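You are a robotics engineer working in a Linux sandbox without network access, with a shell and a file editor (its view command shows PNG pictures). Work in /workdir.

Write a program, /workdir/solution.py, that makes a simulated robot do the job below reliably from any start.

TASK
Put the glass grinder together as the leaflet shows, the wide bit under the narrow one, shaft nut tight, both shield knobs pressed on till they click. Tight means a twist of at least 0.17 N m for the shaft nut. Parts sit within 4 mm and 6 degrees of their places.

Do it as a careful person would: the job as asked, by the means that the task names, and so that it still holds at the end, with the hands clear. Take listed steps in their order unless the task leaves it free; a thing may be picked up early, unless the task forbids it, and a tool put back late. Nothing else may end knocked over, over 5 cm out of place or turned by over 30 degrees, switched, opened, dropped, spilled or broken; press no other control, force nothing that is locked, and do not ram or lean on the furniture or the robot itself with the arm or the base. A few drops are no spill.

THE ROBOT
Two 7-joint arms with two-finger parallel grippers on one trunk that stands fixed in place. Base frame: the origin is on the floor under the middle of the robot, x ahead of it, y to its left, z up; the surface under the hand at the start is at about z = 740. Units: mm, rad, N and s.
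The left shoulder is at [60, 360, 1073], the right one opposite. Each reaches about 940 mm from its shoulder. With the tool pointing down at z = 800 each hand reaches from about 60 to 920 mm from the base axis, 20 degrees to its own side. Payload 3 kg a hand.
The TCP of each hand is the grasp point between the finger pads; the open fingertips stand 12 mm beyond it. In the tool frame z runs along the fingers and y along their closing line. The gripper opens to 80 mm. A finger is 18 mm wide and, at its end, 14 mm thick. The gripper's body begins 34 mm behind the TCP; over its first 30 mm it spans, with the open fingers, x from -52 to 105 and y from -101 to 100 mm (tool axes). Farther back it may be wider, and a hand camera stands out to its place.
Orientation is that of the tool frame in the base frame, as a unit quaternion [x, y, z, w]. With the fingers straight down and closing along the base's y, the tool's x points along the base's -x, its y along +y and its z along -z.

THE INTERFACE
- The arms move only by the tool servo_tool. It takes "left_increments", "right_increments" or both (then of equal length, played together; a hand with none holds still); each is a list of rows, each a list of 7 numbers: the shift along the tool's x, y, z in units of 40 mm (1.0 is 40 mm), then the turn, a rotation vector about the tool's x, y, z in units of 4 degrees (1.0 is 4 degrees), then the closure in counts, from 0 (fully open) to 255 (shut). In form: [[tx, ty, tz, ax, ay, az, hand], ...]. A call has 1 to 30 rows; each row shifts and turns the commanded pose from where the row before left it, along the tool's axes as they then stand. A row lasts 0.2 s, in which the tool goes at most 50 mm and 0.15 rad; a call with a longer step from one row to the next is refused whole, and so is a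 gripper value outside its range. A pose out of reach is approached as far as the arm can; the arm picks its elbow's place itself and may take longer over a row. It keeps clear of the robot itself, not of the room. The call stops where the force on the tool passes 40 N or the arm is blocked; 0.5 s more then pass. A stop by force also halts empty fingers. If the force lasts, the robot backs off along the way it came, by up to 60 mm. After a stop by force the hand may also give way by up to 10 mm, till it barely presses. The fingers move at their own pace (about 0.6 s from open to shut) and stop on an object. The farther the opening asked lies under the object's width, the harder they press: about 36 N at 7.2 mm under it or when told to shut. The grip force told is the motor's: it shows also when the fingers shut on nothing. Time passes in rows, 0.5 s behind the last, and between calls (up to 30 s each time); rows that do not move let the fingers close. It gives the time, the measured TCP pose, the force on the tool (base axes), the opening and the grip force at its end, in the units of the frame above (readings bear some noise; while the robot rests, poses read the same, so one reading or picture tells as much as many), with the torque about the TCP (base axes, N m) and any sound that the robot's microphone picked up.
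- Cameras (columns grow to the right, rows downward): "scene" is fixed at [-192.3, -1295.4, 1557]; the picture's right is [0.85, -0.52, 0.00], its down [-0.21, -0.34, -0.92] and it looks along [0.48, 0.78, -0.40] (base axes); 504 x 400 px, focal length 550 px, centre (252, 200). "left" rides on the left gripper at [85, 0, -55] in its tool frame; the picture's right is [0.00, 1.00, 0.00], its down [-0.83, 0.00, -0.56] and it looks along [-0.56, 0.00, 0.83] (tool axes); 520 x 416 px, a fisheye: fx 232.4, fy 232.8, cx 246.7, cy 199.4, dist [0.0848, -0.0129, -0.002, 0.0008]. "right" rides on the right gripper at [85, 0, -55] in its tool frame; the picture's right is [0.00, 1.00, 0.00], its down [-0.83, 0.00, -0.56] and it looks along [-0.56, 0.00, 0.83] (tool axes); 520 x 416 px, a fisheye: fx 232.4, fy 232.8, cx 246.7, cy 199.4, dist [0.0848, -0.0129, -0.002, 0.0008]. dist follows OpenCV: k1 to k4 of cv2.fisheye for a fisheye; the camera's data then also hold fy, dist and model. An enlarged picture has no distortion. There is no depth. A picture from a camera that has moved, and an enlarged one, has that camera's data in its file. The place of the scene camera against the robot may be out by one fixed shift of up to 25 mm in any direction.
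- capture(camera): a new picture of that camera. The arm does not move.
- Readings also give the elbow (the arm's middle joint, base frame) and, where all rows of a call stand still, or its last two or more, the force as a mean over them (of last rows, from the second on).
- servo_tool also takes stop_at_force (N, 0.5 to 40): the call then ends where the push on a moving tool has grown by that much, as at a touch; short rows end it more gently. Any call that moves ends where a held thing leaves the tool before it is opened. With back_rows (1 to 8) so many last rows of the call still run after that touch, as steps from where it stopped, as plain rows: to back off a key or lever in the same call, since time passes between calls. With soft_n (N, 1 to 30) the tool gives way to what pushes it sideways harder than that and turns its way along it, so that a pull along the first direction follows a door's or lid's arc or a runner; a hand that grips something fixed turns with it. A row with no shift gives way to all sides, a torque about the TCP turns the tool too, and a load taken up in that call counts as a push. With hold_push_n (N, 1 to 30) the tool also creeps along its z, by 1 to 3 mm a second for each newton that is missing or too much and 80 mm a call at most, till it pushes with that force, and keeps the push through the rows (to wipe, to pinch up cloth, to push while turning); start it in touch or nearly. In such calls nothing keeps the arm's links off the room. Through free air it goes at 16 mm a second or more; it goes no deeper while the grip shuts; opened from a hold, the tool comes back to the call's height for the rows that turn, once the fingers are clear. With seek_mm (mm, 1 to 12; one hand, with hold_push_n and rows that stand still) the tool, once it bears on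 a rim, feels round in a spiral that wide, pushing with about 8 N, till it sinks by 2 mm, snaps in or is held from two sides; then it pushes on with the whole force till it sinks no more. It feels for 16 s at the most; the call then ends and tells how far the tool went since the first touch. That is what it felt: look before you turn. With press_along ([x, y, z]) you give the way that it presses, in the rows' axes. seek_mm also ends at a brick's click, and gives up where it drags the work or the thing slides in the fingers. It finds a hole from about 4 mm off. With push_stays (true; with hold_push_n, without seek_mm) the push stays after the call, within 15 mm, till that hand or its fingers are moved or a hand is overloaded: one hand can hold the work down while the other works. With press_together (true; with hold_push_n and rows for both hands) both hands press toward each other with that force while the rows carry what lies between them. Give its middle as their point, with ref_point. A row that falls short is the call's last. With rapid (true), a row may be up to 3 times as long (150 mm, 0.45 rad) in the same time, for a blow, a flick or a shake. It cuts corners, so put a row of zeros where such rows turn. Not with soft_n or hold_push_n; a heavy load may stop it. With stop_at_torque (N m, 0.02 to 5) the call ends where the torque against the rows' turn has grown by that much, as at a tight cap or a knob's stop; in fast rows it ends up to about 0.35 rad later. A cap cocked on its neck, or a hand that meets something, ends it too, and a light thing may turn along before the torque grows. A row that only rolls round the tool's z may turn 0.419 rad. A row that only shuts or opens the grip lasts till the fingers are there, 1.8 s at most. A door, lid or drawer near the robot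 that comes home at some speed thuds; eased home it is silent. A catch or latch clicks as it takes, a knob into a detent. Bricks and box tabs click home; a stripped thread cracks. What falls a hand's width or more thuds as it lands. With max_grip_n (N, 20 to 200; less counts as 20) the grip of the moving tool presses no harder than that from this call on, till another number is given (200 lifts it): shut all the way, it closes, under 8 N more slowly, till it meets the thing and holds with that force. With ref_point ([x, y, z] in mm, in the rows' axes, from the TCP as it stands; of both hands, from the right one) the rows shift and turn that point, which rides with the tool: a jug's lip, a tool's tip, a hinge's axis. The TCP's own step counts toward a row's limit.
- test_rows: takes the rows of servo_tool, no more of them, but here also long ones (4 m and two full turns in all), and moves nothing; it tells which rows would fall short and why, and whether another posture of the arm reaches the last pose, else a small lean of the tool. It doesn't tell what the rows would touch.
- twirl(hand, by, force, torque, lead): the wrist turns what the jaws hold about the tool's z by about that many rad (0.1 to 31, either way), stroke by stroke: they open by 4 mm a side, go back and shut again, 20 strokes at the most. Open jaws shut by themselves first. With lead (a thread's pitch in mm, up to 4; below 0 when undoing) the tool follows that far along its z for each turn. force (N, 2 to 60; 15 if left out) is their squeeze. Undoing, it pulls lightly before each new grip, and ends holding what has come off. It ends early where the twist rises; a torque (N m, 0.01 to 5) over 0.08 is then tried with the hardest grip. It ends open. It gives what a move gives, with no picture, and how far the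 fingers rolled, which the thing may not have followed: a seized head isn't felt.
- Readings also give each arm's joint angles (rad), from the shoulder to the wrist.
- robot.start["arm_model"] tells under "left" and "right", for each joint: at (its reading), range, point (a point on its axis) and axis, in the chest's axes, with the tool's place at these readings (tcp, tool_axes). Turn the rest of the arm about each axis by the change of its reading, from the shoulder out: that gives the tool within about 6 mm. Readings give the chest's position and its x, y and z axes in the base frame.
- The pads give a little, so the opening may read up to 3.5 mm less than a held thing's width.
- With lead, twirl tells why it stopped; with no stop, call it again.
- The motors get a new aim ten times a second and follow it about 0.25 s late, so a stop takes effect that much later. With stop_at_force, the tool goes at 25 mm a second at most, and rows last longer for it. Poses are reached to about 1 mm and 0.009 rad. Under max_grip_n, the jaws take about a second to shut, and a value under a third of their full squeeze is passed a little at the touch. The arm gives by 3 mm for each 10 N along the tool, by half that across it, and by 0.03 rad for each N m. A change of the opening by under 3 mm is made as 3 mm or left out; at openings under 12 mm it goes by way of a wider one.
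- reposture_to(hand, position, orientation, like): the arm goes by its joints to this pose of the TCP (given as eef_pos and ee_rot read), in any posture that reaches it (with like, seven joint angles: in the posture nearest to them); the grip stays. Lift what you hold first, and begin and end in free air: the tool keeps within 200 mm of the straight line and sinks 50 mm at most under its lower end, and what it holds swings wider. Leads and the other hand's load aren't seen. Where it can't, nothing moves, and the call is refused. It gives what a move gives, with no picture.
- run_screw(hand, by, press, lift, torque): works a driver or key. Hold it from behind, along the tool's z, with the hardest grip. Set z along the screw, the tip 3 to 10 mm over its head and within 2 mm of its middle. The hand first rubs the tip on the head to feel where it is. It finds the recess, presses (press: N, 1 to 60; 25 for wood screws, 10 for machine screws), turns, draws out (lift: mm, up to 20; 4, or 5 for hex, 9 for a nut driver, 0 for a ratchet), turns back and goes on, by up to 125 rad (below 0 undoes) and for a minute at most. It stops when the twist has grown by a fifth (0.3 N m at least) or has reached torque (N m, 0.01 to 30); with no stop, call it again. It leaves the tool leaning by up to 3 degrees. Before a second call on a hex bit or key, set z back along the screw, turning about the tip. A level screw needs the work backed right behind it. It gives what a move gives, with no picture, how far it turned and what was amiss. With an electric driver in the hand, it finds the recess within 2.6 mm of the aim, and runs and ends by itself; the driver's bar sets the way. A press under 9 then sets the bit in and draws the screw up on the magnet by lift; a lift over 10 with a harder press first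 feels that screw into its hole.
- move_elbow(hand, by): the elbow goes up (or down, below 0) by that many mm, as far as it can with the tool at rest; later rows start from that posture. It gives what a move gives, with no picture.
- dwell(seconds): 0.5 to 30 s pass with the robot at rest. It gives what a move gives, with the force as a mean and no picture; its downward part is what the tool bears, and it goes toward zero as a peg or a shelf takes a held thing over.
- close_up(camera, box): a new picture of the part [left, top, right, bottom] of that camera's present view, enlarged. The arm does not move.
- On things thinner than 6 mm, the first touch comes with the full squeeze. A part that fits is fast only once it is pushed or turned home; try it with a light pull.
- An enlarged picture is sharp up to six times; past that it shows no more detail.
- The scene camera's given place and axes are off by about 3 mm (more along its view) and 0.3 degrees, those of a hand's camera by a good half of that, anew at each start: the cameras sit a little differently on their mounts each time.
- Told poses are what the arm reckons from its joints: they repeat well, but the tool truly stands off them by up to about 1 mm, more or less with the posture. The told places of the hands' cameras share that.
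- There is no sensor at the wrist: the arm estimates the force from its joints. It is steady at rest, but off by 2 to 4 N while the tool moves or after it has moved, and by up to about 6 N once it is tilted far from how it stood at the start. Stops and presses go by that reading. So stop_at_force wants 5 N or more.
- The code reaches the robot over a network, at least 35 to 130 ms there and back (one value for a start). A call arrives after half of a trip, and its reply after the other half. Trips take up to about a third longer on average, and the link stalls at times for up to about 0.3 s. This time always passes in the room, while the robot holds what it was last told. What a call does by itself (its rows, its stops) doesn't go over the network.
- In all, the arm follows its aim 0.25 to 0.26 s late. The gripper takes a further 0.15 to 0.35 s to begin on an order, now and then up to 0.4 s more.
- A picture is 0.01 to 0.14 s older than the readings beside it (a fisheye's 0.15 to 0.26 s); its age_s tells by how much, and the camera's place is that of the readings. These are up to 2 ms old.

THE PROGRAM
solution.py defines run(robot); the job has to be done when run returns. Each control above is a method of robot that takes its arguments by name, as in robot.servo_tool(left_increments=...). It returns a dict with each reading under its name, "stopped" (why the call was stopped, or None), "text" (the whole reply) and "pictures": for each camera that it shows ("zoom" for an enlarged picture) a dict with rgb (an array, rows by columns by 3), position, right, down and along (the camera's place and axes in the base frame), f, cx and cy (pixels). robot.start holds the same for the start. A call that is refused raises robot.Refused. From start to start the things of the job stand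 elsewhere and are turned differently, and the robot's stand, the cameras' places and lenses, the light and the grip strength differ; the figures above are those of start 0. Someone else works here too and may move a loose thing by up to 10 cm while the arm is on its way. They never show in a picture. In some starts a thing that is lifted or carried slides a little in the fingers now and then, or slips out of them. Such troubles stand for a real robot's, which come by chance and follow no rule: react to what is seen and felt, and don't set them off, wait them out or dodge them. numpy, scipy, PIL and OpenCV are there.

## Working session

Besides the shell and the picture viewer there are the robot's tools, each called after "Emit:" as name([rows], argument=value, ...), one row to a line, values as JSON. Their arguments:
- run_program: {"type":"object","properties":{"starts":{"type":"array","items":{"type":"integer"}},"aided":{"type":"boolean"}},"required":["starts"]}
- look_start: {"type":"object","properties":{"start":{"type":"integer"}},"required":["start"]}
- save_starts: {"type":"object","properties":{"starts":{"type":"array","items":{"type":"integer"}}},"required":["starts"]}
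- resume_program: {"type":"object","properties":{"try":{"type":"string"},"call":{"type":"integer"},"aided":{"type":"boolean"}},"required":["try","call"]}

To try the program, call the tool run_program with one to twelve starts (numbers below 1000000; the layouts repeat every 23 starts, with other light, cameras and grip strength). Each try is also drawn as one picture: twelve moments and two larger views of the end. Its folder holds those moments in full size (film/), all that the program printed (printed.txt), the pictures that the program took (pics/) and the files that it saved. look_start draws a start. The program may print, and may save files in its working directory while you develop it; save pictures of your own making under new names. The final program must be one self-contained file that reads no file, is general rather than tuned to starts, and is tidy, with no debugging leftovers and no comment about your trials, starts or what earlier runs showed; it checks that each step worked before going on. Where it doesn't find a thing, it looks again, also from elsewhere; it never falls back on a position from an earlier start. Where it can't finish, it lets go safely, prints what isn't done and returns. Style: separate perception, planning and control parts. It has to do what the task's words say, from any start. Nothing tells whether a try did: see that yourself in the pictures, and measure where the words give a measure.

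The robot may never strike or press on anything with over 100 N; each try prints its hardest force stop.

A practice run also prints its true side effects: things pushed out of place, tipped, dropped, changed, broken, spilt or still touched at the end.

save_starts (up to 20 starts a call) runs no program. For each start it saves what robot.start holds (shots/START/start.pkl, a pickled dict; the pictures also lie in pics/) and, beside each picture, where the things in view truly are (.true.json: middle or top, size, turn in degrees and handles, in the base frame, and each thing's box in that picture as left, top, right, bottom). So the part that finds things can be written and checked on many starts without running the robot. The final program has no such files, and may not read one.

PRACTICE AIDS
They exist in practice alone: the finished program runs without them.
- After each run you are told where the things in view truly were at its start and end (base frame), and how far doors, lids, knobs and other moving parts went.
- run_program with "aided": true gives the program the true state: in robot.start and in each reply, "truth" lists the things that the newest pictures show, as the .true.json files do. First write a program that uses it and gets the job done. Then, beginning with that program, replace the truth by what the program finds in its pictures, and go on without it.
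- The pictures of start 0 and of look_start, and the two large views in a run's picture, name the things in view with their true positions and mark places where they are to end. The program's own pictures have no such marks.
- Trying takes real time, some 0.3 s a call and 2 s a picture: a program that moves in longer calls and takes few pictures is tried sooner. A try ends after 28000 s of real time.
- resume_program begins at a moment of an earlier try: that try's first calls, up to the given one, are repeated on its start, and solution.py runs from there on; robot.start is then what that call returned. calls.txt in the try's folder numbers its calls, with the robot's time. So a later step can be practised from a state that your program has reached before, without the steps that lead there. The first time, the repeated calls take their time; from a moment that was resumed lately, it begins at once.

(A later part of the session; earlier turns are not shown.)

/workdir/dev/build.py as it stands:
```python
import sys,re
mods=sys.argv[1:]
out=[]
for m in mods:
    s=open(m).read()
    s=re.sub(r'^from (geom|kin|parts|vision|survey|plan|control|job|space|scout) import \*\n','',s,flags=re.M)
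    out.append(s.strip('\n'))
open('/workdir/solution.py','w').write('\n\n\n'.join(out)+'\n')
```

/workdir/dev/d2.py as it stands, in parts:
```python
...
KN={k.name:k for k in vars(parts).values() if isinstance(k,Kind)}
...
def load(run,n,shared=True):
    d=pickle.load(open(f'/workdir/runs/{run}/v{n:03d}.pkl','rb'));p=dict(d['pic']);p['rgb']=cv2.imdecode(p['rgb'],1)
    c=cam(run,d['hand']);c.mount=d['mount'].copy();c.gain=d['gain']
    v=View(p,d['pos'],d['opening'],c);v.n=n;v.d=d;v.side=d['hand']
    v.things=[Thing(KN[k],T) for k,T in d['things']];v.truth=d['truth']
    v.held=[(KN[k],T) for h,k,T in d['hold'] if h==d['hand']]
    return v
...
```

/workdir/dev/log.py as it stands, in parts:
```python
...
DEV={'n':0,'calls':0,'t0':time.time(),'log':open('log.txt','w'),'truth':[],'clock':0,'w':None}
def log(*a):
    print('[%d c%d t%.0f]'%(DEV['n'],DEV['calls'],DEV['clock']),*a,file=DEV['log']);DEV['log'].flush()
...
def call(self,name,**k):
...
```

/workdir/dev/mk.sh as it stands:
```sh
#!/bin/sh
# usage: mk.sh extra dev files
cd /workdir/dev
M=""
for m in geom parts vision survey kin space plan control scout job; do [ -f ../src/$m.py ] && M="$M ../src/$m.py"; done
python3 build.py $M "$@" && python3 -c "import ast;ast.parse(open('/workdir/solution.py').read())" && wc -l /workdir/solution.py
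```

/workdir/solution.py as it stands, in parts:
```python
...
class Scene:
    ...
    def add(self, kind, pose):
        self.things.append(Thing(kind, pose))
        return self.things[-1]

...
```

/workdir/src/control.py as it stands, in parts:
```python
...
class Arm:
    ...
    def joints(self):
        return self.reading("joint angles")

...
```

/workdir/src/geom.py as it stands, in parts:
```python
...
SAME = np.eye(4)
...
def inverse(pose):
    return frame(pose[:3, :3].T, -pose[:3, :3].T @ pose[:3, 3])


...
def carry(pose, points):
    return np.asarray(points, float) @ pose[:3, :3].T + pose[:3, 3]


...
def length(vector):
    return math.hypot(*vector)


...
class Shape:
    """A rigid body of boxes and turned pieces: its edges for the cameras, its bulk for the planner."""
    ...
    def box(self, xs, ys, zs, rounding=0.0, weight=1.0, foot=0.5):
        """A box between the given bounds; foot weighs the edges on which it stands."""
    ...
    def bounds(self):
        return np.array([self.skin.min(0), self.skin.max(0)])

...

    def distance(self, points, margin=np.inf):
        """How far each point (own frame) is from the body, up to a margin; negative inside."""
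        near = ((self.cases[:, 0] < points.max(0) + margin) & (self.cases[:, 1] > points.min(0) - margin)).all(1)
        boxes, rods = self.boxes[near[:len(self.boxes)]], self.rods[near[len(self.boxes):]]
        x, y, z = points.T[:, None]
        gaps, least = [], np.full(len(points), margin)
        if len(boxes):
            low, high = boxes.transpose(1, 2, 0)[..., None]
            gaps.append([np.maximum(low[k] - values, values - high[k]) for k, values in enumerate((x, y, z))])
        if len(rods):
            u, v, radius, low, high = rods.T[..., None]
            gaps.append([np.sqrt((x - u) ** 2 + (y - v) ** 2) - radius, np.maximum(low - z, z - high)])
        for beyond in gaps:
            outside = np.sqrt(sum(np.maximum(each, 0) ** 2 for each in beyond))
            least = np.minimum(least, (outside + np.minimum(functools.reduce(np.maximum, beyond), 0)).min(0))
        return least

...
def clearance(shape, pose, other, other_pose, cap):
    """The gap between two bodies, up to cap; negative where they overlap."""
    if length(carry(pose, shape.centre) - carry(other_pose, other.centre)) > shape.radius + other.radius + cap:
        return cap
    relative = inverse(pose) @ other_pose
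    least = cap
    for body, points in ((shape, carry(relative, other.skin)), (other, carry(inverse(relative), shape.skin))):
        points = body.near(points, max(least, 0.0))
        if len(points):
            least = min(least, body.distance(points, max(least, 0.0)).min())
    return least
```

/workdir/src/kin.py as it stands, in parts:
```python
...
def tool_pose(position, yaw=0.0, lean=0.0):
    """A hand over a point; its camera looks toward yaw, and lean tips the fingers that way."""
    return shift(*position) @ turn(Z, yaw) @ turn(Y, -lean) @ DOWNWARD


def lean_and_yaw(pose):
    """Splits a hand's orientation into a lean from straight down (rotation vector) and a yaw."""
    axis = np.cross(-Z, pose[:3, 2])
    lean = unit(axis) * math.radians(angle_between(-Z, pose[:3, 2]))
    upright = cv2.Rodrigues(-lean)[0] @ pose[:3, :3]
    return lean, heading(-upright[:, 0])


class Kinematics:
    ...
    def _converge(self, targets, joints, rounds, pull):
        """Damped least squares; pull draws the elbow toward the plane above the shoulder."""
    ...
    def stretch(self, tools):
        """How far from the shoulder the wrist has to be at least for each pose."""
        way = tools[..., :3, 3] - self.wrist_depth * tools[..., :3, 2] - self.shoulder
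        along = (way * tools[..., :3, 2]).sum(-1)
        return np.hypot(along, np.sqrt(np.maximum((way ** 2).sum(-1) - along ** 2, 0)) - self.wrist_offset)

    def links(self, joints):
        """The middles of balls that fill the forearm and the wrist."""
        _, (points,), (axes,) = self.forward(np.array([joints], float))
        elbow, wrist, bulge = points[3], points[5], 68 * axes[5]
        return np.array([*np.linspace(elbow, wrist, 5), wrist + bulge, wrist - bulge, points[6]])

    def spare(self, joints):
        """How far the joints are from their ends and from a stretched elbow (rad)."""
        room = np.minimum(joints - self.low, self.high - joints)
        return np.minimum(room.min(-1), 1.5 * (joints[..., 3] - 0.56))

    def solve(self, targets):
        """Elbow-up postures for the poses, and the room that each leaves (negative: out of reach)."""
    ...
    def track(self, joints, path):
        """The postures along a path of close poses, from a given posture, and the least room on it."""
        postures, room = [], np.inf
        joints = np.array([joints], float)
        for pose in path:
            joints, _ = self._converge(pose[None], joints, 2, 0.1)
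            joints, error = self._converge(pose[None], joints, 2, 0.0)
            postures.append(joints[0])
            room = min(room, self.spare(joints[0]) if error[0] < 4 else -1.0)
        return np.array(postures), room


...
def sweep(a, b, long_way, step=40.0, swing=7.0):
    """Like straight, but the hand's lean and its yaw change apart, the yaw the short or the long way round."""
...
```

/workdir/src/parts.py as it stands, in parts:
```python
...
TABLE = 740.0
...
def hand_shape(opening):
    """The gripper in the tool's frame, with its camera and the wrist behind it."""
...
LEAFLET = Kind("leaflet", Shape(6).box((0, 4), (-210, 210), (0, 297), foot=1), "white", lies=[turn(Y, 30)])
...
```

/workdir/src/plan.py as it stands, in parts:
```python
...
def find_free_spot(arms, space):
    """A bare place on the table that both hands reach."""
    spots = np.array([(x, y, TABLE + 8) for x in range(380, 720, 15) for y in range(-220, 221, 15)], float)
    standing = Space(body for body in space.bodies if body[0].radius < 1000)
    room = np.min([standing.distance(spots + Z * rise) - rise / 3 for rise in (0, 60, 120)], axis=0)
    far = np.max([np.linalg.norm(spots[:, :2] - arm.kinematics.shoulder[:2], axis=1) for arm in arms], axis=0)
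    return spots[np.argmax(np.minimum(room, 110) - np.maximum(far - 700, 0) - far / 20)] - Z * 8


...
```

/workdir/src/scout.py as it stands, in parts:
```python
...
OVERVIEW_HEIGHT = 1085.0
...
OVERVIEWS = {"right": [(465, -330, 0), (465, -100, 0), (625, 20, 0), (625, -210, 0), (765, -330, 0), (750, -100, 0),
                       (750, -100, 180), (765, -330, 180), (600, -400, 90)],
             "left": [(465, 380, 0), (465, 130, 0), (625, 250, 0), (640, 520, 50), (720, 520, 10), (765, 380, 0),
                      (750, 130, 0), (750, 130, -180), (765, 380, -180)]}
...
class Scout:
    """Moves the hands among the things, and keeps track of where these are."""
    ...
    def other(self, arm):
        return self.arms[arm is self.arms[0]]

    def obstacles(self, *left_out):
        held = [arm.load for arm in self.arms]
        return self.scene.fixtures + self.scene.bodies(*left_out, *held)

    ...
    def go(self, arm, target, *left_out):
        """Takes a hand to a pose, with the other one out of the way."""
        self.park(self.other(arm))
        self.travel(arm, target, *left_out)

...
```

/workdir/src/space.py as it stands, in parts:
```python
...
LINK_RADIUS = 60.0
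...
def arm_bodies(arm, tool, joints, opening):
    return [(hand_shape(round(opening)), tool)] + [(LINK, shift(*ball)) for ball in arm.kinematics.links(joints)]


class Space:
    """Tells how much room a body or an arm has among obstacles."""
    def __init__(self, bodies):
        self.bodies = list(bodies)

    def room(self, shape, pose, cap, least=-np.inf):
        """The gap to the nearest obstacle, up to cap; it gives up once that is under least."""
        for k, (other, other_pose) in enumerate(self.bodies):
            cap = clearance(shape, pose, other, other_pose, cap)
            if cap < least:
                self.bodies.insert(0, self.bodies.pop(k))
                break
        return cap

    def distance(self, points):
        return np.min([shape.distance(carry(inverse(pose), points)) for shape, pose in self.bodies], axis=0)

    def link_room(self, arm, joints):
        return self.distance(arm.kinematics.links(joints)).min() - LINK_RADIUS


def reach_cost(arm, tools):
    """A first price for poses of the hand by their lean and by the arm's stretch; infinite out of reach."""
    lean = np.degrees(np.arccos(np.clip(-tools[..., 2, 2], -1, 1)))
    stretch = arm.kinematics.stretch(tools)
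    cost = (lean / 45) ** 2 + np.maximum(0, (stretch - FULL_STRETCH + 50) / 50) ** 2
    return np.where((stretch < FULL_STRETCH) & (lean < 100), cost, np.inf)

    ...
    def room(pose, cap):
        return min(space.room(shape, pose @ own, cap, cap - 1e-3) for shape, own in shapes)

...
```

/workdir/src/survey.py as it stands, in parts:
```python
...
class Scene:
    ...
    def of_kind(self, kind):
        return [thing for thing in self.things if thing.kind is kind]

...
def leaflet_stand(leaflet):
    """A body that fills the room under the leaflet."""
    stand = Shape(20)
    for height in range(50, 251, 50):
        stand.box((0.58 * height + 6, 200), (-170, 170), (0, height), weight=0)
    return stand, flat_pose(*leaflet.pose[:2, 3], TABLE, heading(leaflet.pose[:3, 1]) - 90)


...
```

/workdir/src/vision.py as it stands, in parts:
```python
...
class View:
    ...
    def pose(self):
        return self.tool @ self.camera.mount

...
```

View /workdir/start0/pics/000_scene.png

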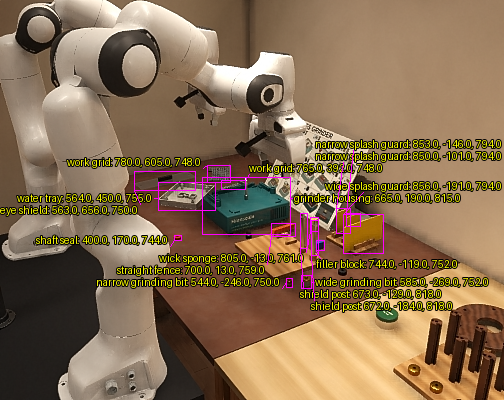

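```bash
cd /workdir/dev; python3 d2.py 012_start0 4 -390 0 1 2 3 4 5 9 10 11 12 13 14; cat ../runs/012_start0/log.txt | cut -c1-220 | head -60; cat ../lay2.py
```

```text
[18 c56 t77] cands leaflet [([926, 167, 868], 0.64), ([559, 484, 874], 0.15)] 2.9s
[18 c56 t77] cands housing [([669, 192, 814], 0.47)] 2.9s
[18 c56 t77] cands board [([616, -93, 813], 0.52), ([887, -494, 812], 0.2)] 4.9s
[18 c56 t77] cands rack [([855, -146, 788], 0.59)] 2.3s
[23 c71 t115] calib [ 2.76 -1.22  0.17  0.16  0.24  0.12] housing [665.8 189.8 814.5] yaw -0.9 tilt 0.2 err [ 0.8 -0.2 -0.5] tr(yaw -1.0 tilt 0) 1.0s
[26 c81 t134] slow path 3.9
[28 c89 t160] calib [ 0.74 -2.2  -0.01 -0.04  0.11 -0.42] board [614.4 -93.2 754.1] yaw -0.9 tilt 0.1  0.9s
[28 c89 t160] cands water tray [([565, 449, 755], 0.6), ([722, 385, 753], 0.16), ([493, 602, 754], 0.11), ([583, 683, 751], 0.09)] 6.6s
[30 c96 t181] examine water tray [565.5 449.6 754.4] yaw 41.3 tilt 0.5 err [ 1.5 -0.4 -0.6] tr(yaw 41.0 tilt 0) score 0.70 [28, 29] 0.9s
[30 c96 t181] cands eye shield [([564, 656, 750], 0.83), ([812, 639, 750], 0.43), ([519, 457, 761], 0.35)] 4.6s
[32 c102 t194] examine eye shield [564.1 656.2 749.6] yaw 2.6 tilt 0.3 err [ 1.1  0.2 -0.4] tr(yaw -177.0 tilt 0) score 0.87 [30, 31] 0.6s
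[32 c102 t194] cands work grid [([766, 392, 750], 0.81), ([781, 604, 750], 0.78), ([519, 643, 745], 0.43), ([530, 419, 753], 0.4)] 67.7s
[34 c108 t205] examine work grid [766.4 392.  748.7] yaw 7.7 tilt 0.4 err [ 1.4 -0.   0.7] tr(yaw 8.0 tilt 0) score 0.74 [32, 33] 0.7s
[34 c108 t205] cands work grid [([781, 605, 750], 0.78), ([609, 648, 745], 0.45), ([519, 643, 745], 0.43), ([530, 419, 753], 0.4)] 8.1s
[36 c114 t232] examine work grid [781.2 604.6 748.6] yaw -28.8 tilt 1.1 err [ 1.2 -0.4  0.6] tr(yaw -29.0 tilt 0) score 0.80 [34, 35] 0.7s
[36 c114 t232] cands fence [([699, 16, 753], 0.44), ([899, -132, 745], 0.38), ([708, 15, 760], 0.38), ([866, -184, 762], 0.32)] 9.1s
[39 c125 t286] examine fence [700.6  12.6 759.6] yaw 19.2 tilt 9.7 err [ 0.6 -0.4  0.6] tr(yaw -161.0 tilt 10) score 0.75 [36, 37, 38] 8.4s
[39 c125 t286] cands shaft seal [([401, 169, 743], 0.72)] 0.8s
[41 c131 t307] examine shaft seal [400.4 169.8 743.5] yaw -2.9 tilt 1.4 err [ 0.4 -0.2 -0.5] tr(yaw -33.0 tilt 0) score 0.86 [39, 40] 0.5s
[41 c131 t307] cands filler block [([745, -120, 752], 0.73)] 1.2s
import json,sys,pickle,collections
import numpy as np
D=collections.defaultdict(list)
for s in range(23):
    things={}
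    for c in ['scene','left','right']:
        for t in json.load(open(f'shots/{s}/pics/000_{c}.true.json'))['things']:
            things[(t['name'],tuple(t['centre']))]=t
    for k in sorted(things):
        t=things[k]
        D[t['name']].append((s,*[int(v) for v in t['centre']],int(t['yaw']),t['tilt']))
for n,v in D.items():
    print(n); print('  ',' '.join('%d:(%d,%d,%d|%d,%d)'%x for x in v))
```

View /tmp/m.png

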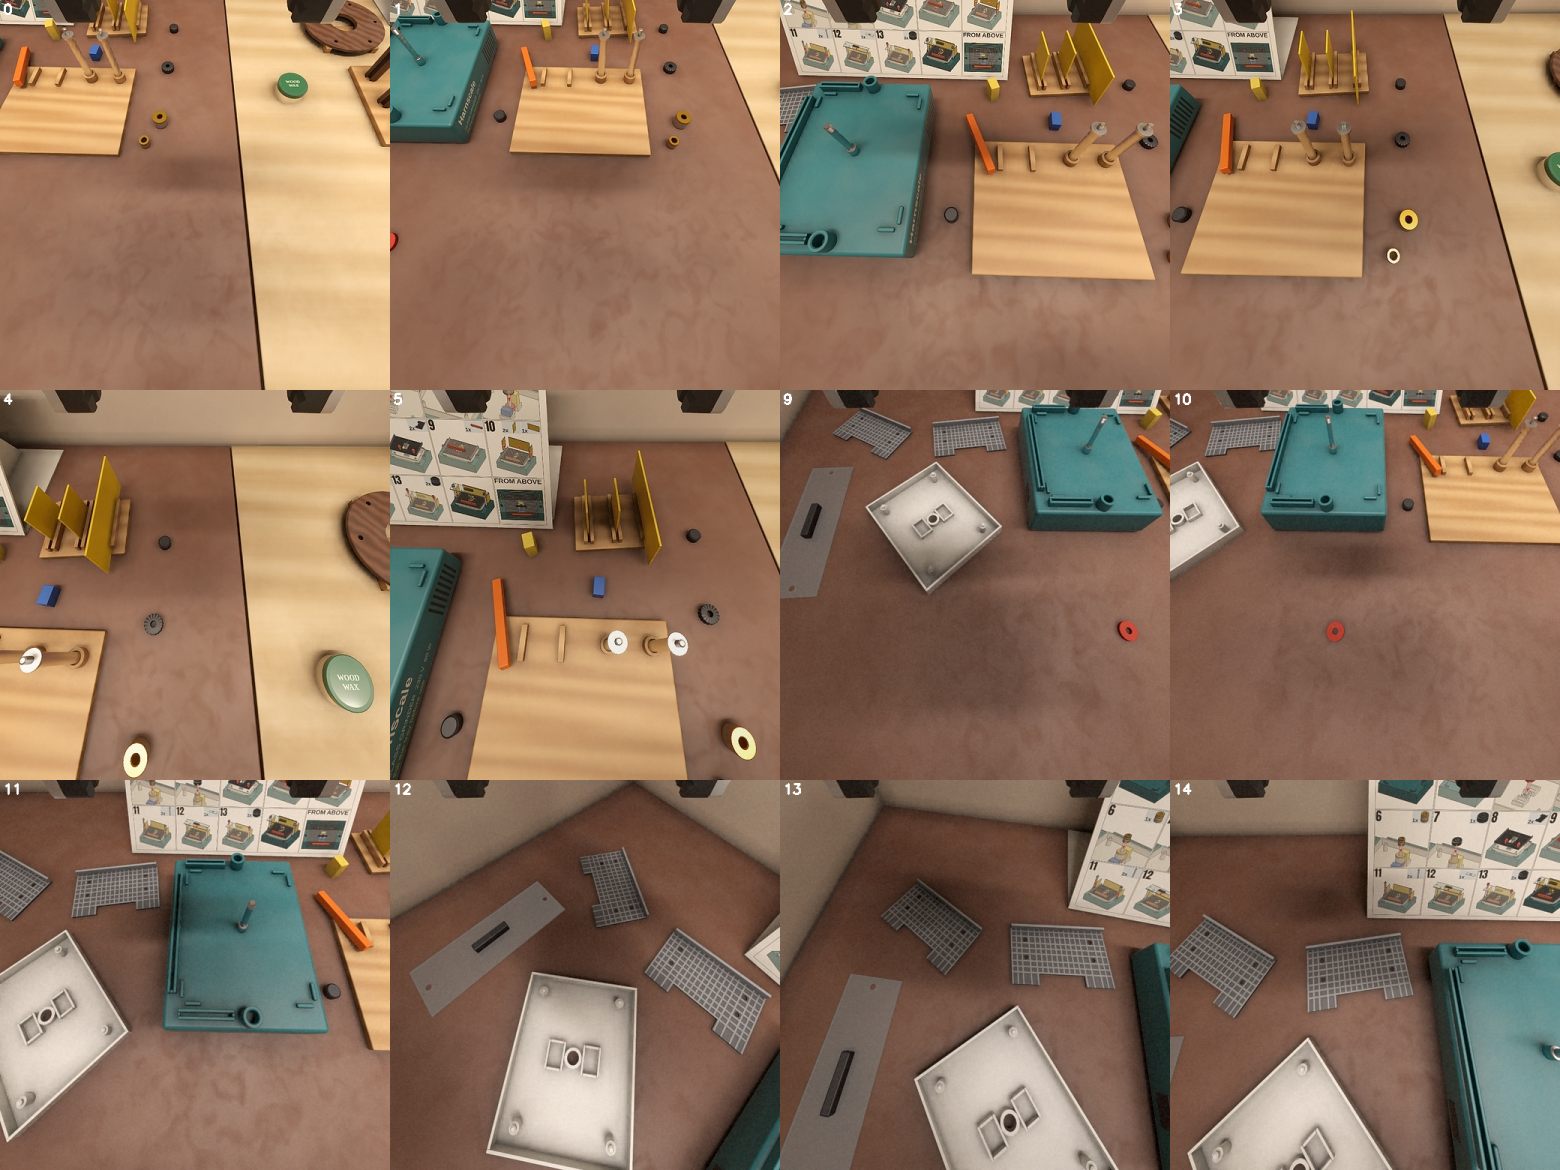

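```bash
cd /workdir/dev; cat > sim.py <<'EOF'
# offline worlds from dumped states
from d2 import *
import time
class FakeRobot:
    class Refused(Exception): pass
    def __init__(s,run,readings=None):
        st=pickle.load(open(f'/workdir/runs/{run}/start.pkl','rb'));st['pictures']=pickle.load(open('/workdir/shots/0/start.pkl','rb'))['pictures']
        if readings: st.update(readings)
        s.start=st
def walls(scene,high):
    far,left=scene.high=np.array(high)
    for xs, ys, zs in (((far, far + 200), (-1500, left + 200), (0, 2500)), ((-500, far), (left, left + 200), (0, 2500)),((240, far), (-1500, left), (TABLE - 200, TABLE))):
        scene.fixtures.append((Shape(400).box(xs, ys, zs, weight=0), SAME))
def world(run,name,cls=None):
    d=pickle.load(open(f'/workdir/runs/{run}/{name}','rb'))
    w=(cls or Scout)(FakeRobot(run,d.get('readings')))
    for k,T in d['things']: w.scene.add(KN[k],T)
    walls(w.scene,d['high'])
    for t in w.scene.of_kind(LEAFLET): w.scene.fixtures.append(leaflet_stand(t))
    for a,m in zip(w.arms,d['mounts']): a.camera.mount=m
    for a,l in zip(w.arms,d.get('loads',[None,None])):
        if l: a.load,a.hold=w.scene.things[l[0]],l[1]
    return w,d
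EOF
cat > t14.py <<'EOF'
from sim import *
w,d=world('012_start13','nopath89.pkl')
arm=[a for a in w.arms if a.name==d['arm']][0];o=w.other(arm)
print(arm.pose,arm.joints,arm.kinematics.low,arm.kinematics.high,o.pose,d['target'],lean_and_yaw(arm.pose))
sp=Space(w.obstacles()+arm_bodies(o,o.pose,o.joints,o.opening))
print(sp.room(hand_shape(80),arm.pose,50),sp.link_room(arm,arm.joints),arm.kinematics.spare(arm.joints),arm.kinematics.stretch(arm.pose))
for lw in (False,True):
    p=sweep(arm.pose,d['target'],lw)
    J,s=arm.kinematics.track(arm.joints,p);print(s,[round(sp.room(hand_shape(80),q,50)) for q in p]);print(J[::3])
EOF
python3 t14.py; grep -n "NO PATH\|MISHAP" ../runs/012*/log.txt
```

```text
[[  0.73   0.64  -0.24 727.3 ]
 [  0.61  -0.77  -0.2  -99.1 ]
 [ -0.31  -0.    -0.95 917.  ]
 [  0.     0.     0.     1.  ]] [-2.43 -1.03  2.54  0.95  0.38  1.57 -3.61] [-2.86 -1.73 -2.86  0.1  -2.86 -0.58 -3.65] [2.86 1.73 2.86 3.04 2.86 3.12 2.08] [[  -1.      0.01    0.    370.3 ]
 [   0.01    1.     -0.    480.2 ]
 [  -0.      0.     -1.   1119.1 ]
 [   0.      0.      0.      1.  ]] [[  -1.    0.    0.  370.]
 [   0.    1.    0. -480.]
 [  -0.    0.   -1. 1120.]
 [   0.    0.    0.    1.]] (array([-0.2 ,  0.24,  0.  ]), -139.97431037381105)
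50 135.76221439766482 0.034740000000000215 697.3921561139914
-3.681142113377869 [50, 50, 50, 50, 50, 50, 50, 50, 50, 50, 50, 50, 50, 50, 50, 50, 50, 50, 50, 50, 50, 50, 50]
[[-2.26 -0.99  2.31  1.16  0.54  1.52 -3.83]
 [-1.91 -1.07  1.82  1.54  0.85  1.53 -4.43]
 [-1.72 -1.2   1.56  1.81  1.01  1.61 -4.96]
 [-1.63 -1.3   1.39  2.02  1.08  1.67 -5.46]
 [-1.57 -1.35  1.26  2.2   1.07  1.71 -5.93]
 [-1.55 -1.34  1.14  2.35  1.01  1.71 -6.38]
 [-1.52 -1.28  1.01  2.45  0.9   1.66 -6.81]
 [-1.48 -1.16  0.85  2.53  0.74  1.59 -7.21]]
-1.0 [50, 50, 50, 50, 50, 50, 50, 50, 50, 50, 50, 50, 50, 50, 50, 50, 50, 50, 50, 50, 50, 50, 50, 50, 50, 50, 50, 50, 50, 50, 50, 50, 50, 50, 50]
[[-2.28 -1.04  2.29  1.09  0.57  1.56 -3.61]
 [-1.97 -1.24  1.75  1.36  1.    1.67 -3.55]
 [-1.86 -1.48  1.44  1.57  1.26  1.84 -3.41]
 [-1.83 -1.7   1.23  1.74  1.43  2.02 -3.22]
 [-1.8  -1.73  1.18  1.89  1.42  2.07 -3.01]
 [-1.76 -1.73  1.16  2.03  1.37  2.06 -2.78]
 [-1.74 -1.73  1.12  2.14  1.32  2.06 -2.56]
 [-1.74 -1.73  1.08  2.24  1.26  2.06 -2.33]
 [-1.77 -1.73  1.03  2.33  1.21  2.07 -2.12]
 [-1.82 -1.73  0.97  2.39  1.15  2.09 -1.91]
 [-1.9  -1.73  0.9   2.43  1.1   2.11 -1.71]
 [-2.01 -1.73  0.83  2.45  1.05  2.15 -1.53]]
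../runs/012_start1/log.txt:6:[26 c83 t149] NO PATH nopath83.pkl right [624.14 -55.35 954.86] 9.8s
../runs/012_start1/log.txt:7:[26 c83 t149] MISHAP the right arm finds no way
../runs/012_start13/log.txt:9:[28 c89 t164] NO PATH nopath89.pkl right [ 370. -480. 1120.] 10.1s
../runs/012_start13/log.txt:10:[28 c89 t164] MISHAP the right arm finds no way
../runs/012_start3/log.txt:7:[26 c81 t135] NO PATH nopath81.pkl right [570.71  33.04 954.86] 9.7s
../runs/012_start3/log.txt:8:[26 c81 t135] MISHAP the right arm finds no way
../runs/012_start3/log.txt:31:[47 c148 t388] NO PATH nopath148.pkl right [ 854.05 -162.2   889.04] 9.3s
../runs/012_start3/log.txt:32:[47 c148 t388] MISHAP the right arm finds no way
../runs/012_start3/log.txt:34:[50 c159 t423] NO PATH nopath159.pkl right [ 844.54 -310.57  961.08] 9.0s
../runs/012_start3/log.txt:35:[50 c159 t423] MISHAP the right arm finds no way
../runs/012_start3/log.txt:36:[50 c159 t423] NO PATH nopath159.pkl right [839.47 -88.72 888.98] 9.7s
../runs/012_start3/log.txt:37:[50 c159 t423] MISHAP the right arm finds no way
../runs/012_start3/log.txt:38:[51 c162 t446] NO PATH nopath162.pkl right [ 370. -480. 1120.] 8.4s
../runs/012_start3/log.txt:39:[51 c162 t446] MISHAP the right arm finds no way
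../runs/012_start3/log.txt:41:[52 c165 t458] NO PATH nopath165.pkl right [ 813.18 -128.47  898.92] 9.0s
../runs/012_start3/log.txt:42:[52 c165 t458] MISHAP the right arm finds no way
../runs/012_start3/log.txt:43:[53 c168 t473] NO PATH nopath168.pkl right [ 833.64 -163.81  898.92] 8.6s
../runs/012_start3/log.txt:44:[53 c168 t473] MISHAP the right arm finds no way
../runs/012_start3/log.txt:45:[53 c168 t473] NO PATH nopath168.pkl right [ 370. -480. 1120.] 8.3s
../runs/012_start3/log.txt:46:[53 c168 t473] MISHAP the right arm finds no way
../runs/012_start3/log.txt:51:[57 c180 t508] NO PATH nopath180.pkl right [714.91 -36.39 858.04] 8.2s
../runs/012_start3/log.txt:52:[57 c180 t508] MISHAP the right arm finds no way
../runs/012_start3/log.txt:53:[57 c180 t508] NO PATH nopath180.pkl right [764.03 -35.42 858.04] 8.5s
../runs/012_start3/log.txt:54:[57 c180 t508] MISHAP the right arm finds no way
../runs/012_start3/log.txt:55:[57 c180 t508] NO PATH nopath180.pkl right [694.05  10.32 844.61] 8.6s
../runs/012_start3/log.txt:56:[57 c180 t508] MISHAP the right arm finds no way
../runs/012_start7/log.txt:6:[26 c82 t136] NO PATH nopath82.pkl right [545.82 -19.44 954.86] 9.5s
../runs/012_start7/log.txt:7:[26 c82 t136] MISHAP the right arm finds no way
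../runs/012_start8/log.txt:6:[26 c82 t137] NO PATH nopath82.pkl right [569.87 -67.63 954.86] 9.8s
../runs/012_start8/log.txt:7:[26 c82 t137] MISHAP the right arm finds no way
```

```bash
cd /workdir/dev; cat > t15.py <<'EOF'
from sim import *
for f in sorted(glob.glob('/workdir/runs/012*/nopath*.pkl')):
    d=pickle.load(open(f,'rb'));r=d['readings'];h=d['arm']
    print(f[14:],np.array(r[h+'_joint angles']),r[h+'_eef_pos'],r[h+'_elbow'],'| left',np.array(r['left_joint angles']),'tgt',d['target'][:3,3],round(lean_and_yaw(d['target'])[1]))
EOF
python3 t15.py; ls ../runs/012_start0 | grep -v "^v0"; ls ../runs/011_start0 | grep -v "^v0"; head -5 ../runs/011_start0/calls.txt; free -m; nproc
```

```text
012_start1/nopath83.pkl [-2.35 -0.81  2.51  1.3   0.48  1.18 -3.36] [751.6, -102.2, 954.9] [289.1, -198.9, 1241.1] | left [-0.8  -0.78  0.36  2.6   0.26  1.3  -0.61] tgt [624.14 -55.35 954.86] -60
012_start13/nopath89.pkl [-2.43 -1.03  2.54  0.95  0.38  1.57 -3.61] [727.3, -99.1, 917.0] [322.8, -196.0, 1177.0] | left [-0.41 -0.72  0.04  2.6   0.03  1.26 -0.4 ] tgt [ 370. -480. 1120.] 0
012_start3/nopath148.pkl [-2.63 -1.1   2.16  1.03  1.18  1.32 -1.42] [858.8, -303.5, 959.7] [357.0, -270.9, 1175.1] | left [-0.96 -0.81  0.48  2.58  0.36  1.33 -0.72] tgt [ 854.05 -162.2   889.04] 20
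012_start3/nopath159.pkl [-2.23 -1.29  1.96  1.24  1.35  1.05 -0.64] [839.1, -169.6, 889.2] [311.1, -159.1, 1131.0] | left [-0.97 -0.81  0.48  2.58  0.35  1.33 -0.72] tgt [839.47 -88.72 888.98] -20
012_start3/nopath162.pkl [-2.4  -1.28  2.02  1.1   1.36  1.15 -1.01] [860.0, -204.8, 888.9] [341.0, -202.1, 1128.1] | left [-0.97 -0.81  0.48  2.58  0.35  1.33 -0.72] tgt [ 370. -480. 1120.] 0
012_start3/nopath165.pkl [-2.57 -1.16  2.01  1.05  1.32  1.37 -1.44] [856.7, -301.3, 960.7] [356.0, -258.0, 1164.8] | left [-0.97 -0.81  0.48  2.58  0.35  1.33 -0.72] tgt [ 813.18 -128.47  898.92] 20
012_start3/nopath168.pkl [-2.34 -1.18  1.85  0.86  1.1   1.62 -0.38] [797.7, -133.8, 1024.7] [327.1, -199.1, 1171.9] | left [-0.97 -0.81  0.48  2.58  0.35  1.33 -0.72] tgt [ 370. -480. 1120.] 0
012_start3/nopath180.pkl [-2.33 -1.19  2.07  1.18  1.33  1.22 -1.33] [826.9, -158.6, 902.1] [323.9, -184.9, 1154.1] | left [-0.97 -0.81  0.48  2.58  0.35  1.33 -0.72] tgt [694.05  10.32 844.61] -40
012_start3/nopath81.pkl [-1.97 -0.96  2.08  1.39  0.85  1.28 -3.1 ] [704.5, -42.8, 955.0] [237.0, -128.1, 1221.0] | left [-0.64 -0.74  0.22  2.6   0.16  1.27 -0.52] tgt [570.71  33.04 954.86] -60
012_start7/nopath82.pkl [-2.13 -0.64  2.45  1.62  0.45  1.05 -3.31] [672.8, -65.6, 954.6] [231.1, -184.8, 1290.0] | left [-0.41 -0.72  0.04  2.6   0.03  1.26 -0.39] tgt [545.82 -19.44 954.86] -60
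012_start8/nopath82.pkl [-2.24 -0.63  2.48  1.61  0.43  1.05 -3.37] [697.6, -114.2, 953.7] [247.7, -203.1, 1289.0] | left [-0.35 -0.72 -0.02  2.6  -0.01  1.25 -0.37] tgt [569.87 -67.63 954.86] -60
log.txt
pics
printed.txt
solution.py
start.pkl
calls.txt
film
film.png
log.txt
pics
printed.txt
solution.py
start.pkl
1 2.7 s servo_tool
2 4.5 s servo_tool
3 5.6 s dwell
4 5.7 s close_up
5 7.9 s servo_tool
               total        used        free      shared  buff/cache   available
Mem:            3984         391        3487          13         328        3593
Swap:              0           0           0
2
```

```bash
cd /workdir/dev; cat > e4.py <<'EOF'
def run(robot):
    w=Scout(robot)
    def show(a,tag):
        (j,),(s,)=a.kinematics.solve([a.pose])
        log(tag,a.name,a.pose[:3,3].round(),round(lean_and_yaw(a.pose)[1]),a.joints,'canon',j)
        return j
    for fix in (1,):
      for arm in w.arms[::-1]:
        for x,y,yaw in OVERVIEWS[arm.name]+[(370,480*arm.side,0),(700,100,0),(370,480*arm.side,0),(700,100,-100*arm.side),(370,480*arm.side,0)]:
            try:
                w.go(arm,tool_pose((x,y,OVERVIEW_HEIGHT),yaw))
            except Mishap: pass
            j=show(arm,'at')
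            if fix and abs(arm.joints[2]-j[2])>0.3:
                t=DEV['clock']
                r=w.link.call('reposture_to',hand=arm.name,position=arm.pose[:3,3].tolist(),orientation=Rotation.from_matrix(arm.pose[:3,:3]).as_quat().tolist(),like=j.tolist())
                show(arm,'   fixed %.1fs'%(DEV['clock']-t))
EOF
./mk.sh log.py e4.py
```

```text
1967 /workdir/solution.py
```

Emit:
run_program(starts=[0], aided=true)

```text
start 0: the program ran to its end; ended at 97 s after 33 calls; force stops 0; side effects: none; picture: runs/013_start0/film.png
truly, at the start (base frame, mm): grinder housing middle [665.0, 190.0, 815.0], turned -1.0 degrees; water tray middle [564.0, 450.0, 755.0], turned 41.0 degrees; work grid middle [765.0, 392.0, 748.0], turned 8.0 degrees; work grid middle [780.0, 605.0, 748.0], turned -29.0 degrees; shaft seal middle [400.0, 170.0, 744.0], turned -33.0 degrees; wide grinding bit middle [585.0, -269.0, 752.0], turned 155.0 degrees; narrow grinding bit middle [544.0, -246.0, 750.0], turned 91.0 degrees; wick sponge middle [805.0, -13.0, 761.0], turned -162.0 degrees; filler block middle [744.0, -119.0, 752.0], turned 79.0 degrees; straight fence middle [700.0, 13.0, 759.0], turned -161.0 degrees; wide splash guard middle [856.0, -191.0, 794.0], turned 3.0 degrees; narrow splash guard middle [850.0, -101.0, 794.0], turned 3.0 degrees; shield post middle [673.0, -129.0, 818.0], turned -91.0 degrees; narrow splash guard middle [853.0, -146.0, 794.0], turned 3.0 degrees; shield post middle [672.0, -184.0, 818.0], turned -91.0 degrees; eye shield middle [563.0, 656.0, 750.0], turned -177.0 degrees
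truly, at the end (base frame, mm): grinder housing middle [665.0, 190.0, 815.0], turned -1.0 degrees; water tray middle [564.0, 450.0, 755.0], turned 41.0 degrees; work grid middle [765.0, 392.0, 748.0], turned 8.0 degrees; work grid middle [780.0, 605.0, 748.0], turned -29.0 degrees; shaft seal middle [400.0, 170.0, 744.0], turned -33.0 degrees; wide grinding bit middle [585.0, -269.0, 752.0], turned 155.0 degrees; narrow grinding bit middle [544.0, -246.0, 750.0], turned 91.0 degrees; wick sponge middle [805.0, -13.0, 761.0], turned -162.0 degrees; filler block middle [744.0, -119.0, 752.0], turned 79.0 degrees; straight fence middle [700.0, 13.0, 759.0], turned -161.0 degrees; wide splash guard middle [856.0, -191.0, 794.0], turned 3.0 degrees; narrow splash guard middle [850.0, -101.0, 794.0], turned 3.0 degrees; shield post middle [673.0, -129.0, 818.0], turned -91.0 degrees; narrow splash guard middle [853.0, -146.0, 794.0], turned 3.0 degrees; shield post middle [672.0, -184.0, 818.0], turned -91.0 degrees; eye shield middle [563.0, 656.0, 750.0], turned -177.0 degrees
```

```bash
cd /workdir; cut -c1-260 runs/013_start0/log.txt
```

```text
[0 c2 t4] at right [ 465. -330. 1085.] 0 [ 0.09 -0.45 -0.02  2.49 -0.01  1.1   0.08] canon [ 0.07 -0.45 -0.    2.49  0.    1.09  0.07]
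[0 c3 t7] at right [ 465. -100. 1085.] 0 [ 0.26 -0.22  0.29  2.26  0.07  1.09  0.52] canon [ 0.57 -0.21 -0.    2.27 -0.    1.08  0.57]
[0 c4 t9] at right [ 625.   20. 1084.] 0 [ 0.34  0.43  0.31  1.46 -0.14  1.27  0.67] canon [ 0.59  0.41 -0.    1.46 -0.    1.27  0.59]
[0 c5 t10]    reposture_to right {'hand': 'right', 'position': [625.3, 20.0, 1084.3], 'orientation': [-0.0009999985000033748, 0.999998500003375, -0.0009999985000033748, -0.0009999985000033748], 'like': [0.5916004088295856, 0.4137312360492885, -4.51882674941895
[0 c5 t10]    fixed 1.3s right [ 626.   20. 1085.] 0 [ 0.58  0.42  0.01  1.46 -0.01  1.27  0.59] canon [ 0.59  0.42 -0.    1.46 -0.    1.27  0.59]
[0 c6 t12] at right [ 624. -210. 1084.] 0 [ 0.36  0.1  -0.1   1.91  0.01  1.14  0.25] canon [ 0.26  0.1  -0.    1.91 -0.    1.14  0.26]
[0 c7 t14] at right [ 764. -330. 1085.] 0 [ 0.17  0.51 -0.17  1.33  0.09  1.31 -0.  ] canon [0.04 0.5  0.   1.33 0.01 1.31 0.04]
[0 c8 t16] at right [ 751. -100. 1085.] 0 [ 0.41  0.66 -0.08  1.08  0.04  1.41  0.34] canon [ 0.36  0.65 -0.    1.08 -0.    1.4   0.36]
[0 c9 t23] at right [ 751. -100. 1085.] 180 [ 0.14  0.68  0.35  1.08 -0.22  1.42 -2.69] canon [ 0.36  0.65  0.    1.08  0.    1.41 -2.78]
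[0 c10 t24]    reposture_to right {'hand': 'right', 'position': [750.7, -99.9, 1084.6], 'orientation': [0.9999970000135, -0.0009999970000135001, -0.0009999970000135001, -0.0019999940000270003], 'like': [0.35842794034713904, 0.6541160326931263, 1.15255300155303
[0 c10 t24]    fixed 1.4s right [ 750. -100. 1085.] 180 [ 0.38  0.66 -0.03  1.08  0.02  1.41 -2.79] canon [ 0.36  0.66  0.    1.08  0.01  1.41 -2.78]
[0 c11 t26] at right [ 766. -330. 1085.] 180 [ 0.09  0.51 -0.06  1.32  0.03  1.31 -3.11] canon [ 0.04  0.51 -0.    1.32 -0.    1.31 -3.1 ]
[0 c12 t30] at right [ 599. -401. 1084.] 90 [ 0.14 -0.03 -0.21  2.07 -0.    1.1  -1.65] canon [-0.08 -0.03  0.    2.07  0.01  1.1  -1.65]
[0 c13 t34] at right [ 370. -480. 1086.] 0 [-0.17 -0.72 -0.17  2.68 -0.13  1.17 -0.26] canon [-0.37 -0.71  0.    2.68 -0.    1.16 -0.37]
[0 c13 t34] NO PATH nopath13.pkl right [ 700.  100. 1085.] 4.7s
[0 c13 t34] MISHAP the right arm finds no way
[0 c13 t34] at right [ 370. -480. 1086.] 0 [-0.17 -0.72 -0.17  2.68 -0.13  1.17 -0.26] canon [-0.37 -0.71  0.    2.68 -0.    1.16 -0.37]
[0 c14 t40] at right [ 370. -480. 1085.] 0 [-0.17 -0.71 -0.17  2.67 -0.12  1.18 -0.26] canon [-0.37 -0.7   0.    2.68 -0.    1.17 -0.37]
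[0 c14 t40] NO PATH nopath14.pkl right [ 700.  100. 1085.] 4.6s
[0 c14 t40] MISHAP the right arm finds no way
[0 c14 t40] at right [ 370. -480. 1085.] 0 [-0.17 -0.71 -0.17  2.67 -0.12  1.18 -0.26] canon [-0.37 -0.7   0.    2.68 -0.    1.17 -0.37]
[0 c15 t45] at right [ 370. -480. 1085.] 0 [-0.17 -0.71 -0.18  2.67 -0.12  1.18 -0.26] canon [-0.37 -0.7   0.    2.68 -0.    1.17 -0.37]
[0 c17 t48] at left [ 465.  380. 1084.] 0 [ 0.   -0.45 -0.05  2.49 -0.02  1.1  -0.03] canon [-0.05 -0.45  0.    2.49 -0.    1.09 -0.05]
[0 c18 t51] at left [ 466.  130. 1086.] 0 [ 0.2  -0.26  0.29  2.31  0.09  1.09  0.45] canon [ 0.51 -0.25  0.    2.31  0.    1.09  0.51]
[0 c19 t53] at left [ 625.  251. 1085.] 0 [ 0.06  0.07  0.14  1.94 -0.01  1.13  0.2 ] canon [0.19 0.07 0.   1.94 0.01 1.13 0.19]
[0 c20 t56] at left [ 639.  520. 1086.] 50 [-0.17  0.15 -0.11  1.84  0.01  1.15  0.6 ] canon [-0.27  0.15 -0.    1.84 -0.    1.15  0.61]
[0 c21 t58] at left [ 721.  519. 1085.] 10 [-0.21  0.41 -0.03  1.47  0.01  1.26 -0.07] canon [-0.24  0.41 -0.    1.47 -0.    1.26 -0.06]
[0 c22 t60] at left [ 764.  380. 1086.] 0 [-0.07  0.5   0.05  1.33 -0.02  1.31 -0.01] canon [-0.03  0.5   0.    1.33  0.    1.3  -0.02]
[0 c23 t62] at left [ 750.  130. 1085.] 0 [ 0.24  0.61  0.13  1.16 -0.08  1.38  0.35] canon [ 0.32  0.6  -0.    1.16 -0.    1.38  0.32]
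[0 c24 t68] at left [ 750.  131. 1085.] 180 [-0.05  0.67  0.58  1.16 -0.35  1.41 -2.66] canon [ 0.32  0.6   0.    1.17  0.    1.37 -2.82]
[0 c25 t70]    reposture_to left {'hand': 'left', 'position': [750.0, 130.6, 1085.0], 'orientation': [0.9999990000015, -0.0009999990000015002, 0.0, 0.0009999990000015002], 'like': [0.3208030600139769, 0.5997388361491973, 7.256566415120537e-06, 1.17096161278095
[0 c25 t70]    fixed 1.8s left [ 750.  131. 1085.] 180 [ 0.3   0.6   0.03  1.16 -0.01  1.38 -2.82] canon [ 0.32  0.6   0.    1.16  0.01  1.38 -2.83]
[0 c26 t72] at left [ 765.  380. 1085.] -180 [-0.01  0.5  -0.02  1.33  0.01  1.31 -3.17] canon [-0.03  0.5   0.    1.33  0.    1.3  -3.17]
[0 c27 t79] at left [ 370.  481. 1085.] 0 [-0.29 -0.7  -0.07  2.68 -0.05  1.17 -0.32] canon [-0.37 -0.7   0.    2.68 -0.    1.17 -0.37]
[0 c28 t82] at left [ 701.  100. 1085.] 0 [ 0.12  0.47  0.35  1.41 -0.16  1.29  0.47] canon [0.39 0.45 0.   1.41 0.   1.28 0.38]
[0 c29 t84]    reposture_to left {'hand': 'left', 'position': [700.6, 100.2, 1085.0], 'orientation': [0.000999999500000375, 0.999999500000375, 0.0, 0.0], 'like': [0.38574258342438594, 0.4502141005767338, 2.46063275029179e-06, 1.4077964257527404, 4.739673565307
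[0 c29 t84]    fixed 1.6s left [ 700.  100. 1085.] 0 [0.38 0.45 0.01 1.42 0.   1.28 0.39] canon [0.39 0.45 0.   1.41 0.   1.28 0.38]
[0 c30 t87] at left [ 370.  481. 1087.] 0 [ 0.01 -0.74 -0.33  2.67 -0.24  1.2  -0.16] canon [-0.37 -0.7   0.    2.67 -0.    1.17 -0.37]
[0 c31 t89]    reposture_to left {'hand': 'left', 'position': [370.5, 480.6, 1087.0], 'orientation': [0.0009999990000015002, 0.9999990000015, 0.0, -0.0009999990000015002], 'like': [-0.36931712791776383, -0.6991435406868822, 4.351696921906039e-05, 2.67057941273
[0 c31 t89]    fixed 1.4s left [ 370.  481. 1087.] 0 [-0.35 -0.7  -0.02  2.67 -0.01  1.17 -0.36] canon [-0.37 -0.7   0.    2.67 -0.    1.17 -0.37]
[0 c32 t93] at left [ 700.  100. 1085.] -100 [ 0.17  0.46  0.28  1.41 -0.13  1.29 -1.29] canon [ 0.39  0.45 -0.    1.41 -0.    1.29 -1.36]
[0 c33 t97] at left [ 370.  480. 1084.] 0 [-0.35 -0.7  -0.02  2.68 -0.01  1.16 -0.36] canon [-0.37 -0.7  -0.    2.68  0.01  1.16 -0.37]
```

```bash
cd /workdir; python3 - <<'EOF'
import re
def sub(f,a,b,c=1):
    s=open(f).read(); assert a in s,(f,a); open(f,'w').write(s.replace(a,b,c))
# geom: world bounds
sub('src/geom.py','''    def distance(self, points, margin=np.inf):''','''    def extent(self, pose):
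        """The middle and the half sizes of an upright box around the body in a pose."""
        return np.array([carry(pose, self.centre), abs(pose[:3, :3]) @ (self.bounds[1] - self.centre)])

    def distance(self, points, margin=np.inf):''')
sub('src/geom.py','''    if length(carry(pose, shape.centre) - carry(other_pose, other.centre)) > shape.radius + other.radius + cap:
        return cap
    relative''','''    relative''')
sub('src/space.py','''        self.bodies = list(bodies)

    def room(self, shape, pose, cap, least=-np.inf):
        """The gap to the nearest obstacle, up to cap; it gives up once that is under least."""
        for k, (other, other_pose) in enumerate(self.bodies):
            cap = clearance(shape, pose, other, other_pose, cap)
            if cap < least:
                self.bodies.insert(0, self.bodies.pop(k))
                break
        return cap

    def distance(self, points):
        return np.min([shape.distance(carry(inverse(pose), points)) for shape, pose in self.bodies], axis=0)

    def link_room(self, arm, joints):
        return self.distance(arm.kinematics.links(joints)).min() - LINK_RADIUS
''','''        self.bodies = list(bodies)
        self.middles, self.halves = np.stack([shape.extent(pose) for shape, pose in self.bodies], 1)

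    def nearby(self, middle, half, margin):
        """The obstacles that may lie within a margin of an upright box, the nearest first."""
        gaps = (abs(self.middles - middle) - self.halves - half).max(1)
        return [self.bodies[k] for k in np.argsort(gaps)[:(gaps < margin).sum()]]

    def room(self, shape, pose, cap, least=-np.inf):
        """The gap to the nearest obstacle, up to cap; it gives up once that is under least."""
        for body in self.nearby(*shape.extent(pose), cap):
            cap = clearance(shape, pose, *body, cap)
            if cap < least:
                break
        return cap

    def distance(self, points, cap):
        bodies = self.nearby((points.max(0) + points.min(0)) / 2, np.ptp(points, axis=0) / 2, cap)
        distances = (shape.distance(carry(inverse(pose), points), cap) for shape, pose in bodies)
        return functools.reduce(np.minimum, distances, np.full(len(points), cap))

    def link_room(self, arm, joints):
        return self.distance(arm.kinematics.links(joints), 2 * LINK_RADIUS).min() - LINK_RADIUS
''')
sub('src/kin.py','''            joints, _ = self._converge(pose[None], joints, 2, 0.1)
            joints, error = self._converge(pose[None], joints, 2, 0.0)
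            postures.append(joints[0])
            room = min(room, self.spare(joints[0]) if error[0] < 4 else -1.0)
        return''','''            joints, error = self._converge(pose[None], joints, 4, 0.0)
            postures.append(joints[0])
            room = min(room, self.spare(joints[0]) if error[0] < 4 else -1.0)
            if room < 0:
                break
        return''')
sub('src/plan.py','standing.distance(spots + Z * rise)','standing.distance(spots + Z * rise, 160.0)')
EOF
cd dev; python3 t14.py | head -8; cat > t16.py <<'EOF'
from sim import *
w,d=world('013_start0','nopath13.pkl')
arm=w.arms[1]
arm.link.readings['right_joint angles']=[ 0.41,0.66,-0.08,1.08,0.04,1.41,0.34]
a=tool_pose((750,-100,1085),0);b=tool_pose((750,-100,1085),179)
print(arm.kinematics.track(arm.joints,sweep(a,b,False))[0][-1],'real [ 0.14  0.68  0.35  1.08 -0.22  1.42 -2.69]')
arm=w.arms[0]
a=tool_pose((750,130,1085),0);b=tool_pose((750,130,1085),-179)
print(arm.kinematics.track([ 0.24,0.61,0.13,1.16,-0.08,1.38,0.35],sweep(a,b,False))[0][-1],'real [-0.05  0.67  0.58  1.16 -0.35  1.41 -2.66]')
a=tool_pose((370,480,1085),0);b=tool_pose((700,100,1085),0)
print(arm.kinematics.track([-0.29,-0.7,-0.07,2.68,-0.05,1.17,-0.32],sweep(a,b,False))[0][-1],'real [ 0.12  0.47  0.35  1.41 -0.16  1.29  0.47]')
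EOF
python3 t16.py
```

```text
[[  0.73   0.64  -0.24 727.3 ]
 [  0.61  -0.77  -0.2  -99.1 ]
 [ -0.31  -0.    -0.95 917.  ]
 [  0.     0.     0.     1.  ]] [-2.43 -1.03  2.54  0.95  0.38  1.57 -3.61] [-2.86 -1.73 -2.86  0.1  -2.86 -0.58 -3.65] [2.86 1.73 2.86 3.04 2.86 3.12 2.08] [[  -1.      0.01    0.    370.3 ]
 [   0.01    1.     -0.    480.2 ]
 [  -0.      0.     -1.   1119.1 ]
 [   0.      0.      0.      1.  ]] [[  -1.    0.    0.  370.]
 [   0.    1.    0. -480.]
[ 0.13  0.68  0.38  1.08 -0.24  1.42 -2.66] real [ 0.14  0.68  0.35  1.08 -0.22  1.42 -2.69]
[-0.06  0.67  0.59  1.16 -0.36  1.41 -2.64] real [-0.05  0.67  0.58  1.16 -0.35  1.41 -2.66]
[ 0.09  0.47  0.39  1.41 -0.18  1.29  0.48] real [ 0.12  0.47  0.35  1.41 -0.16  1.29  0.47]
```

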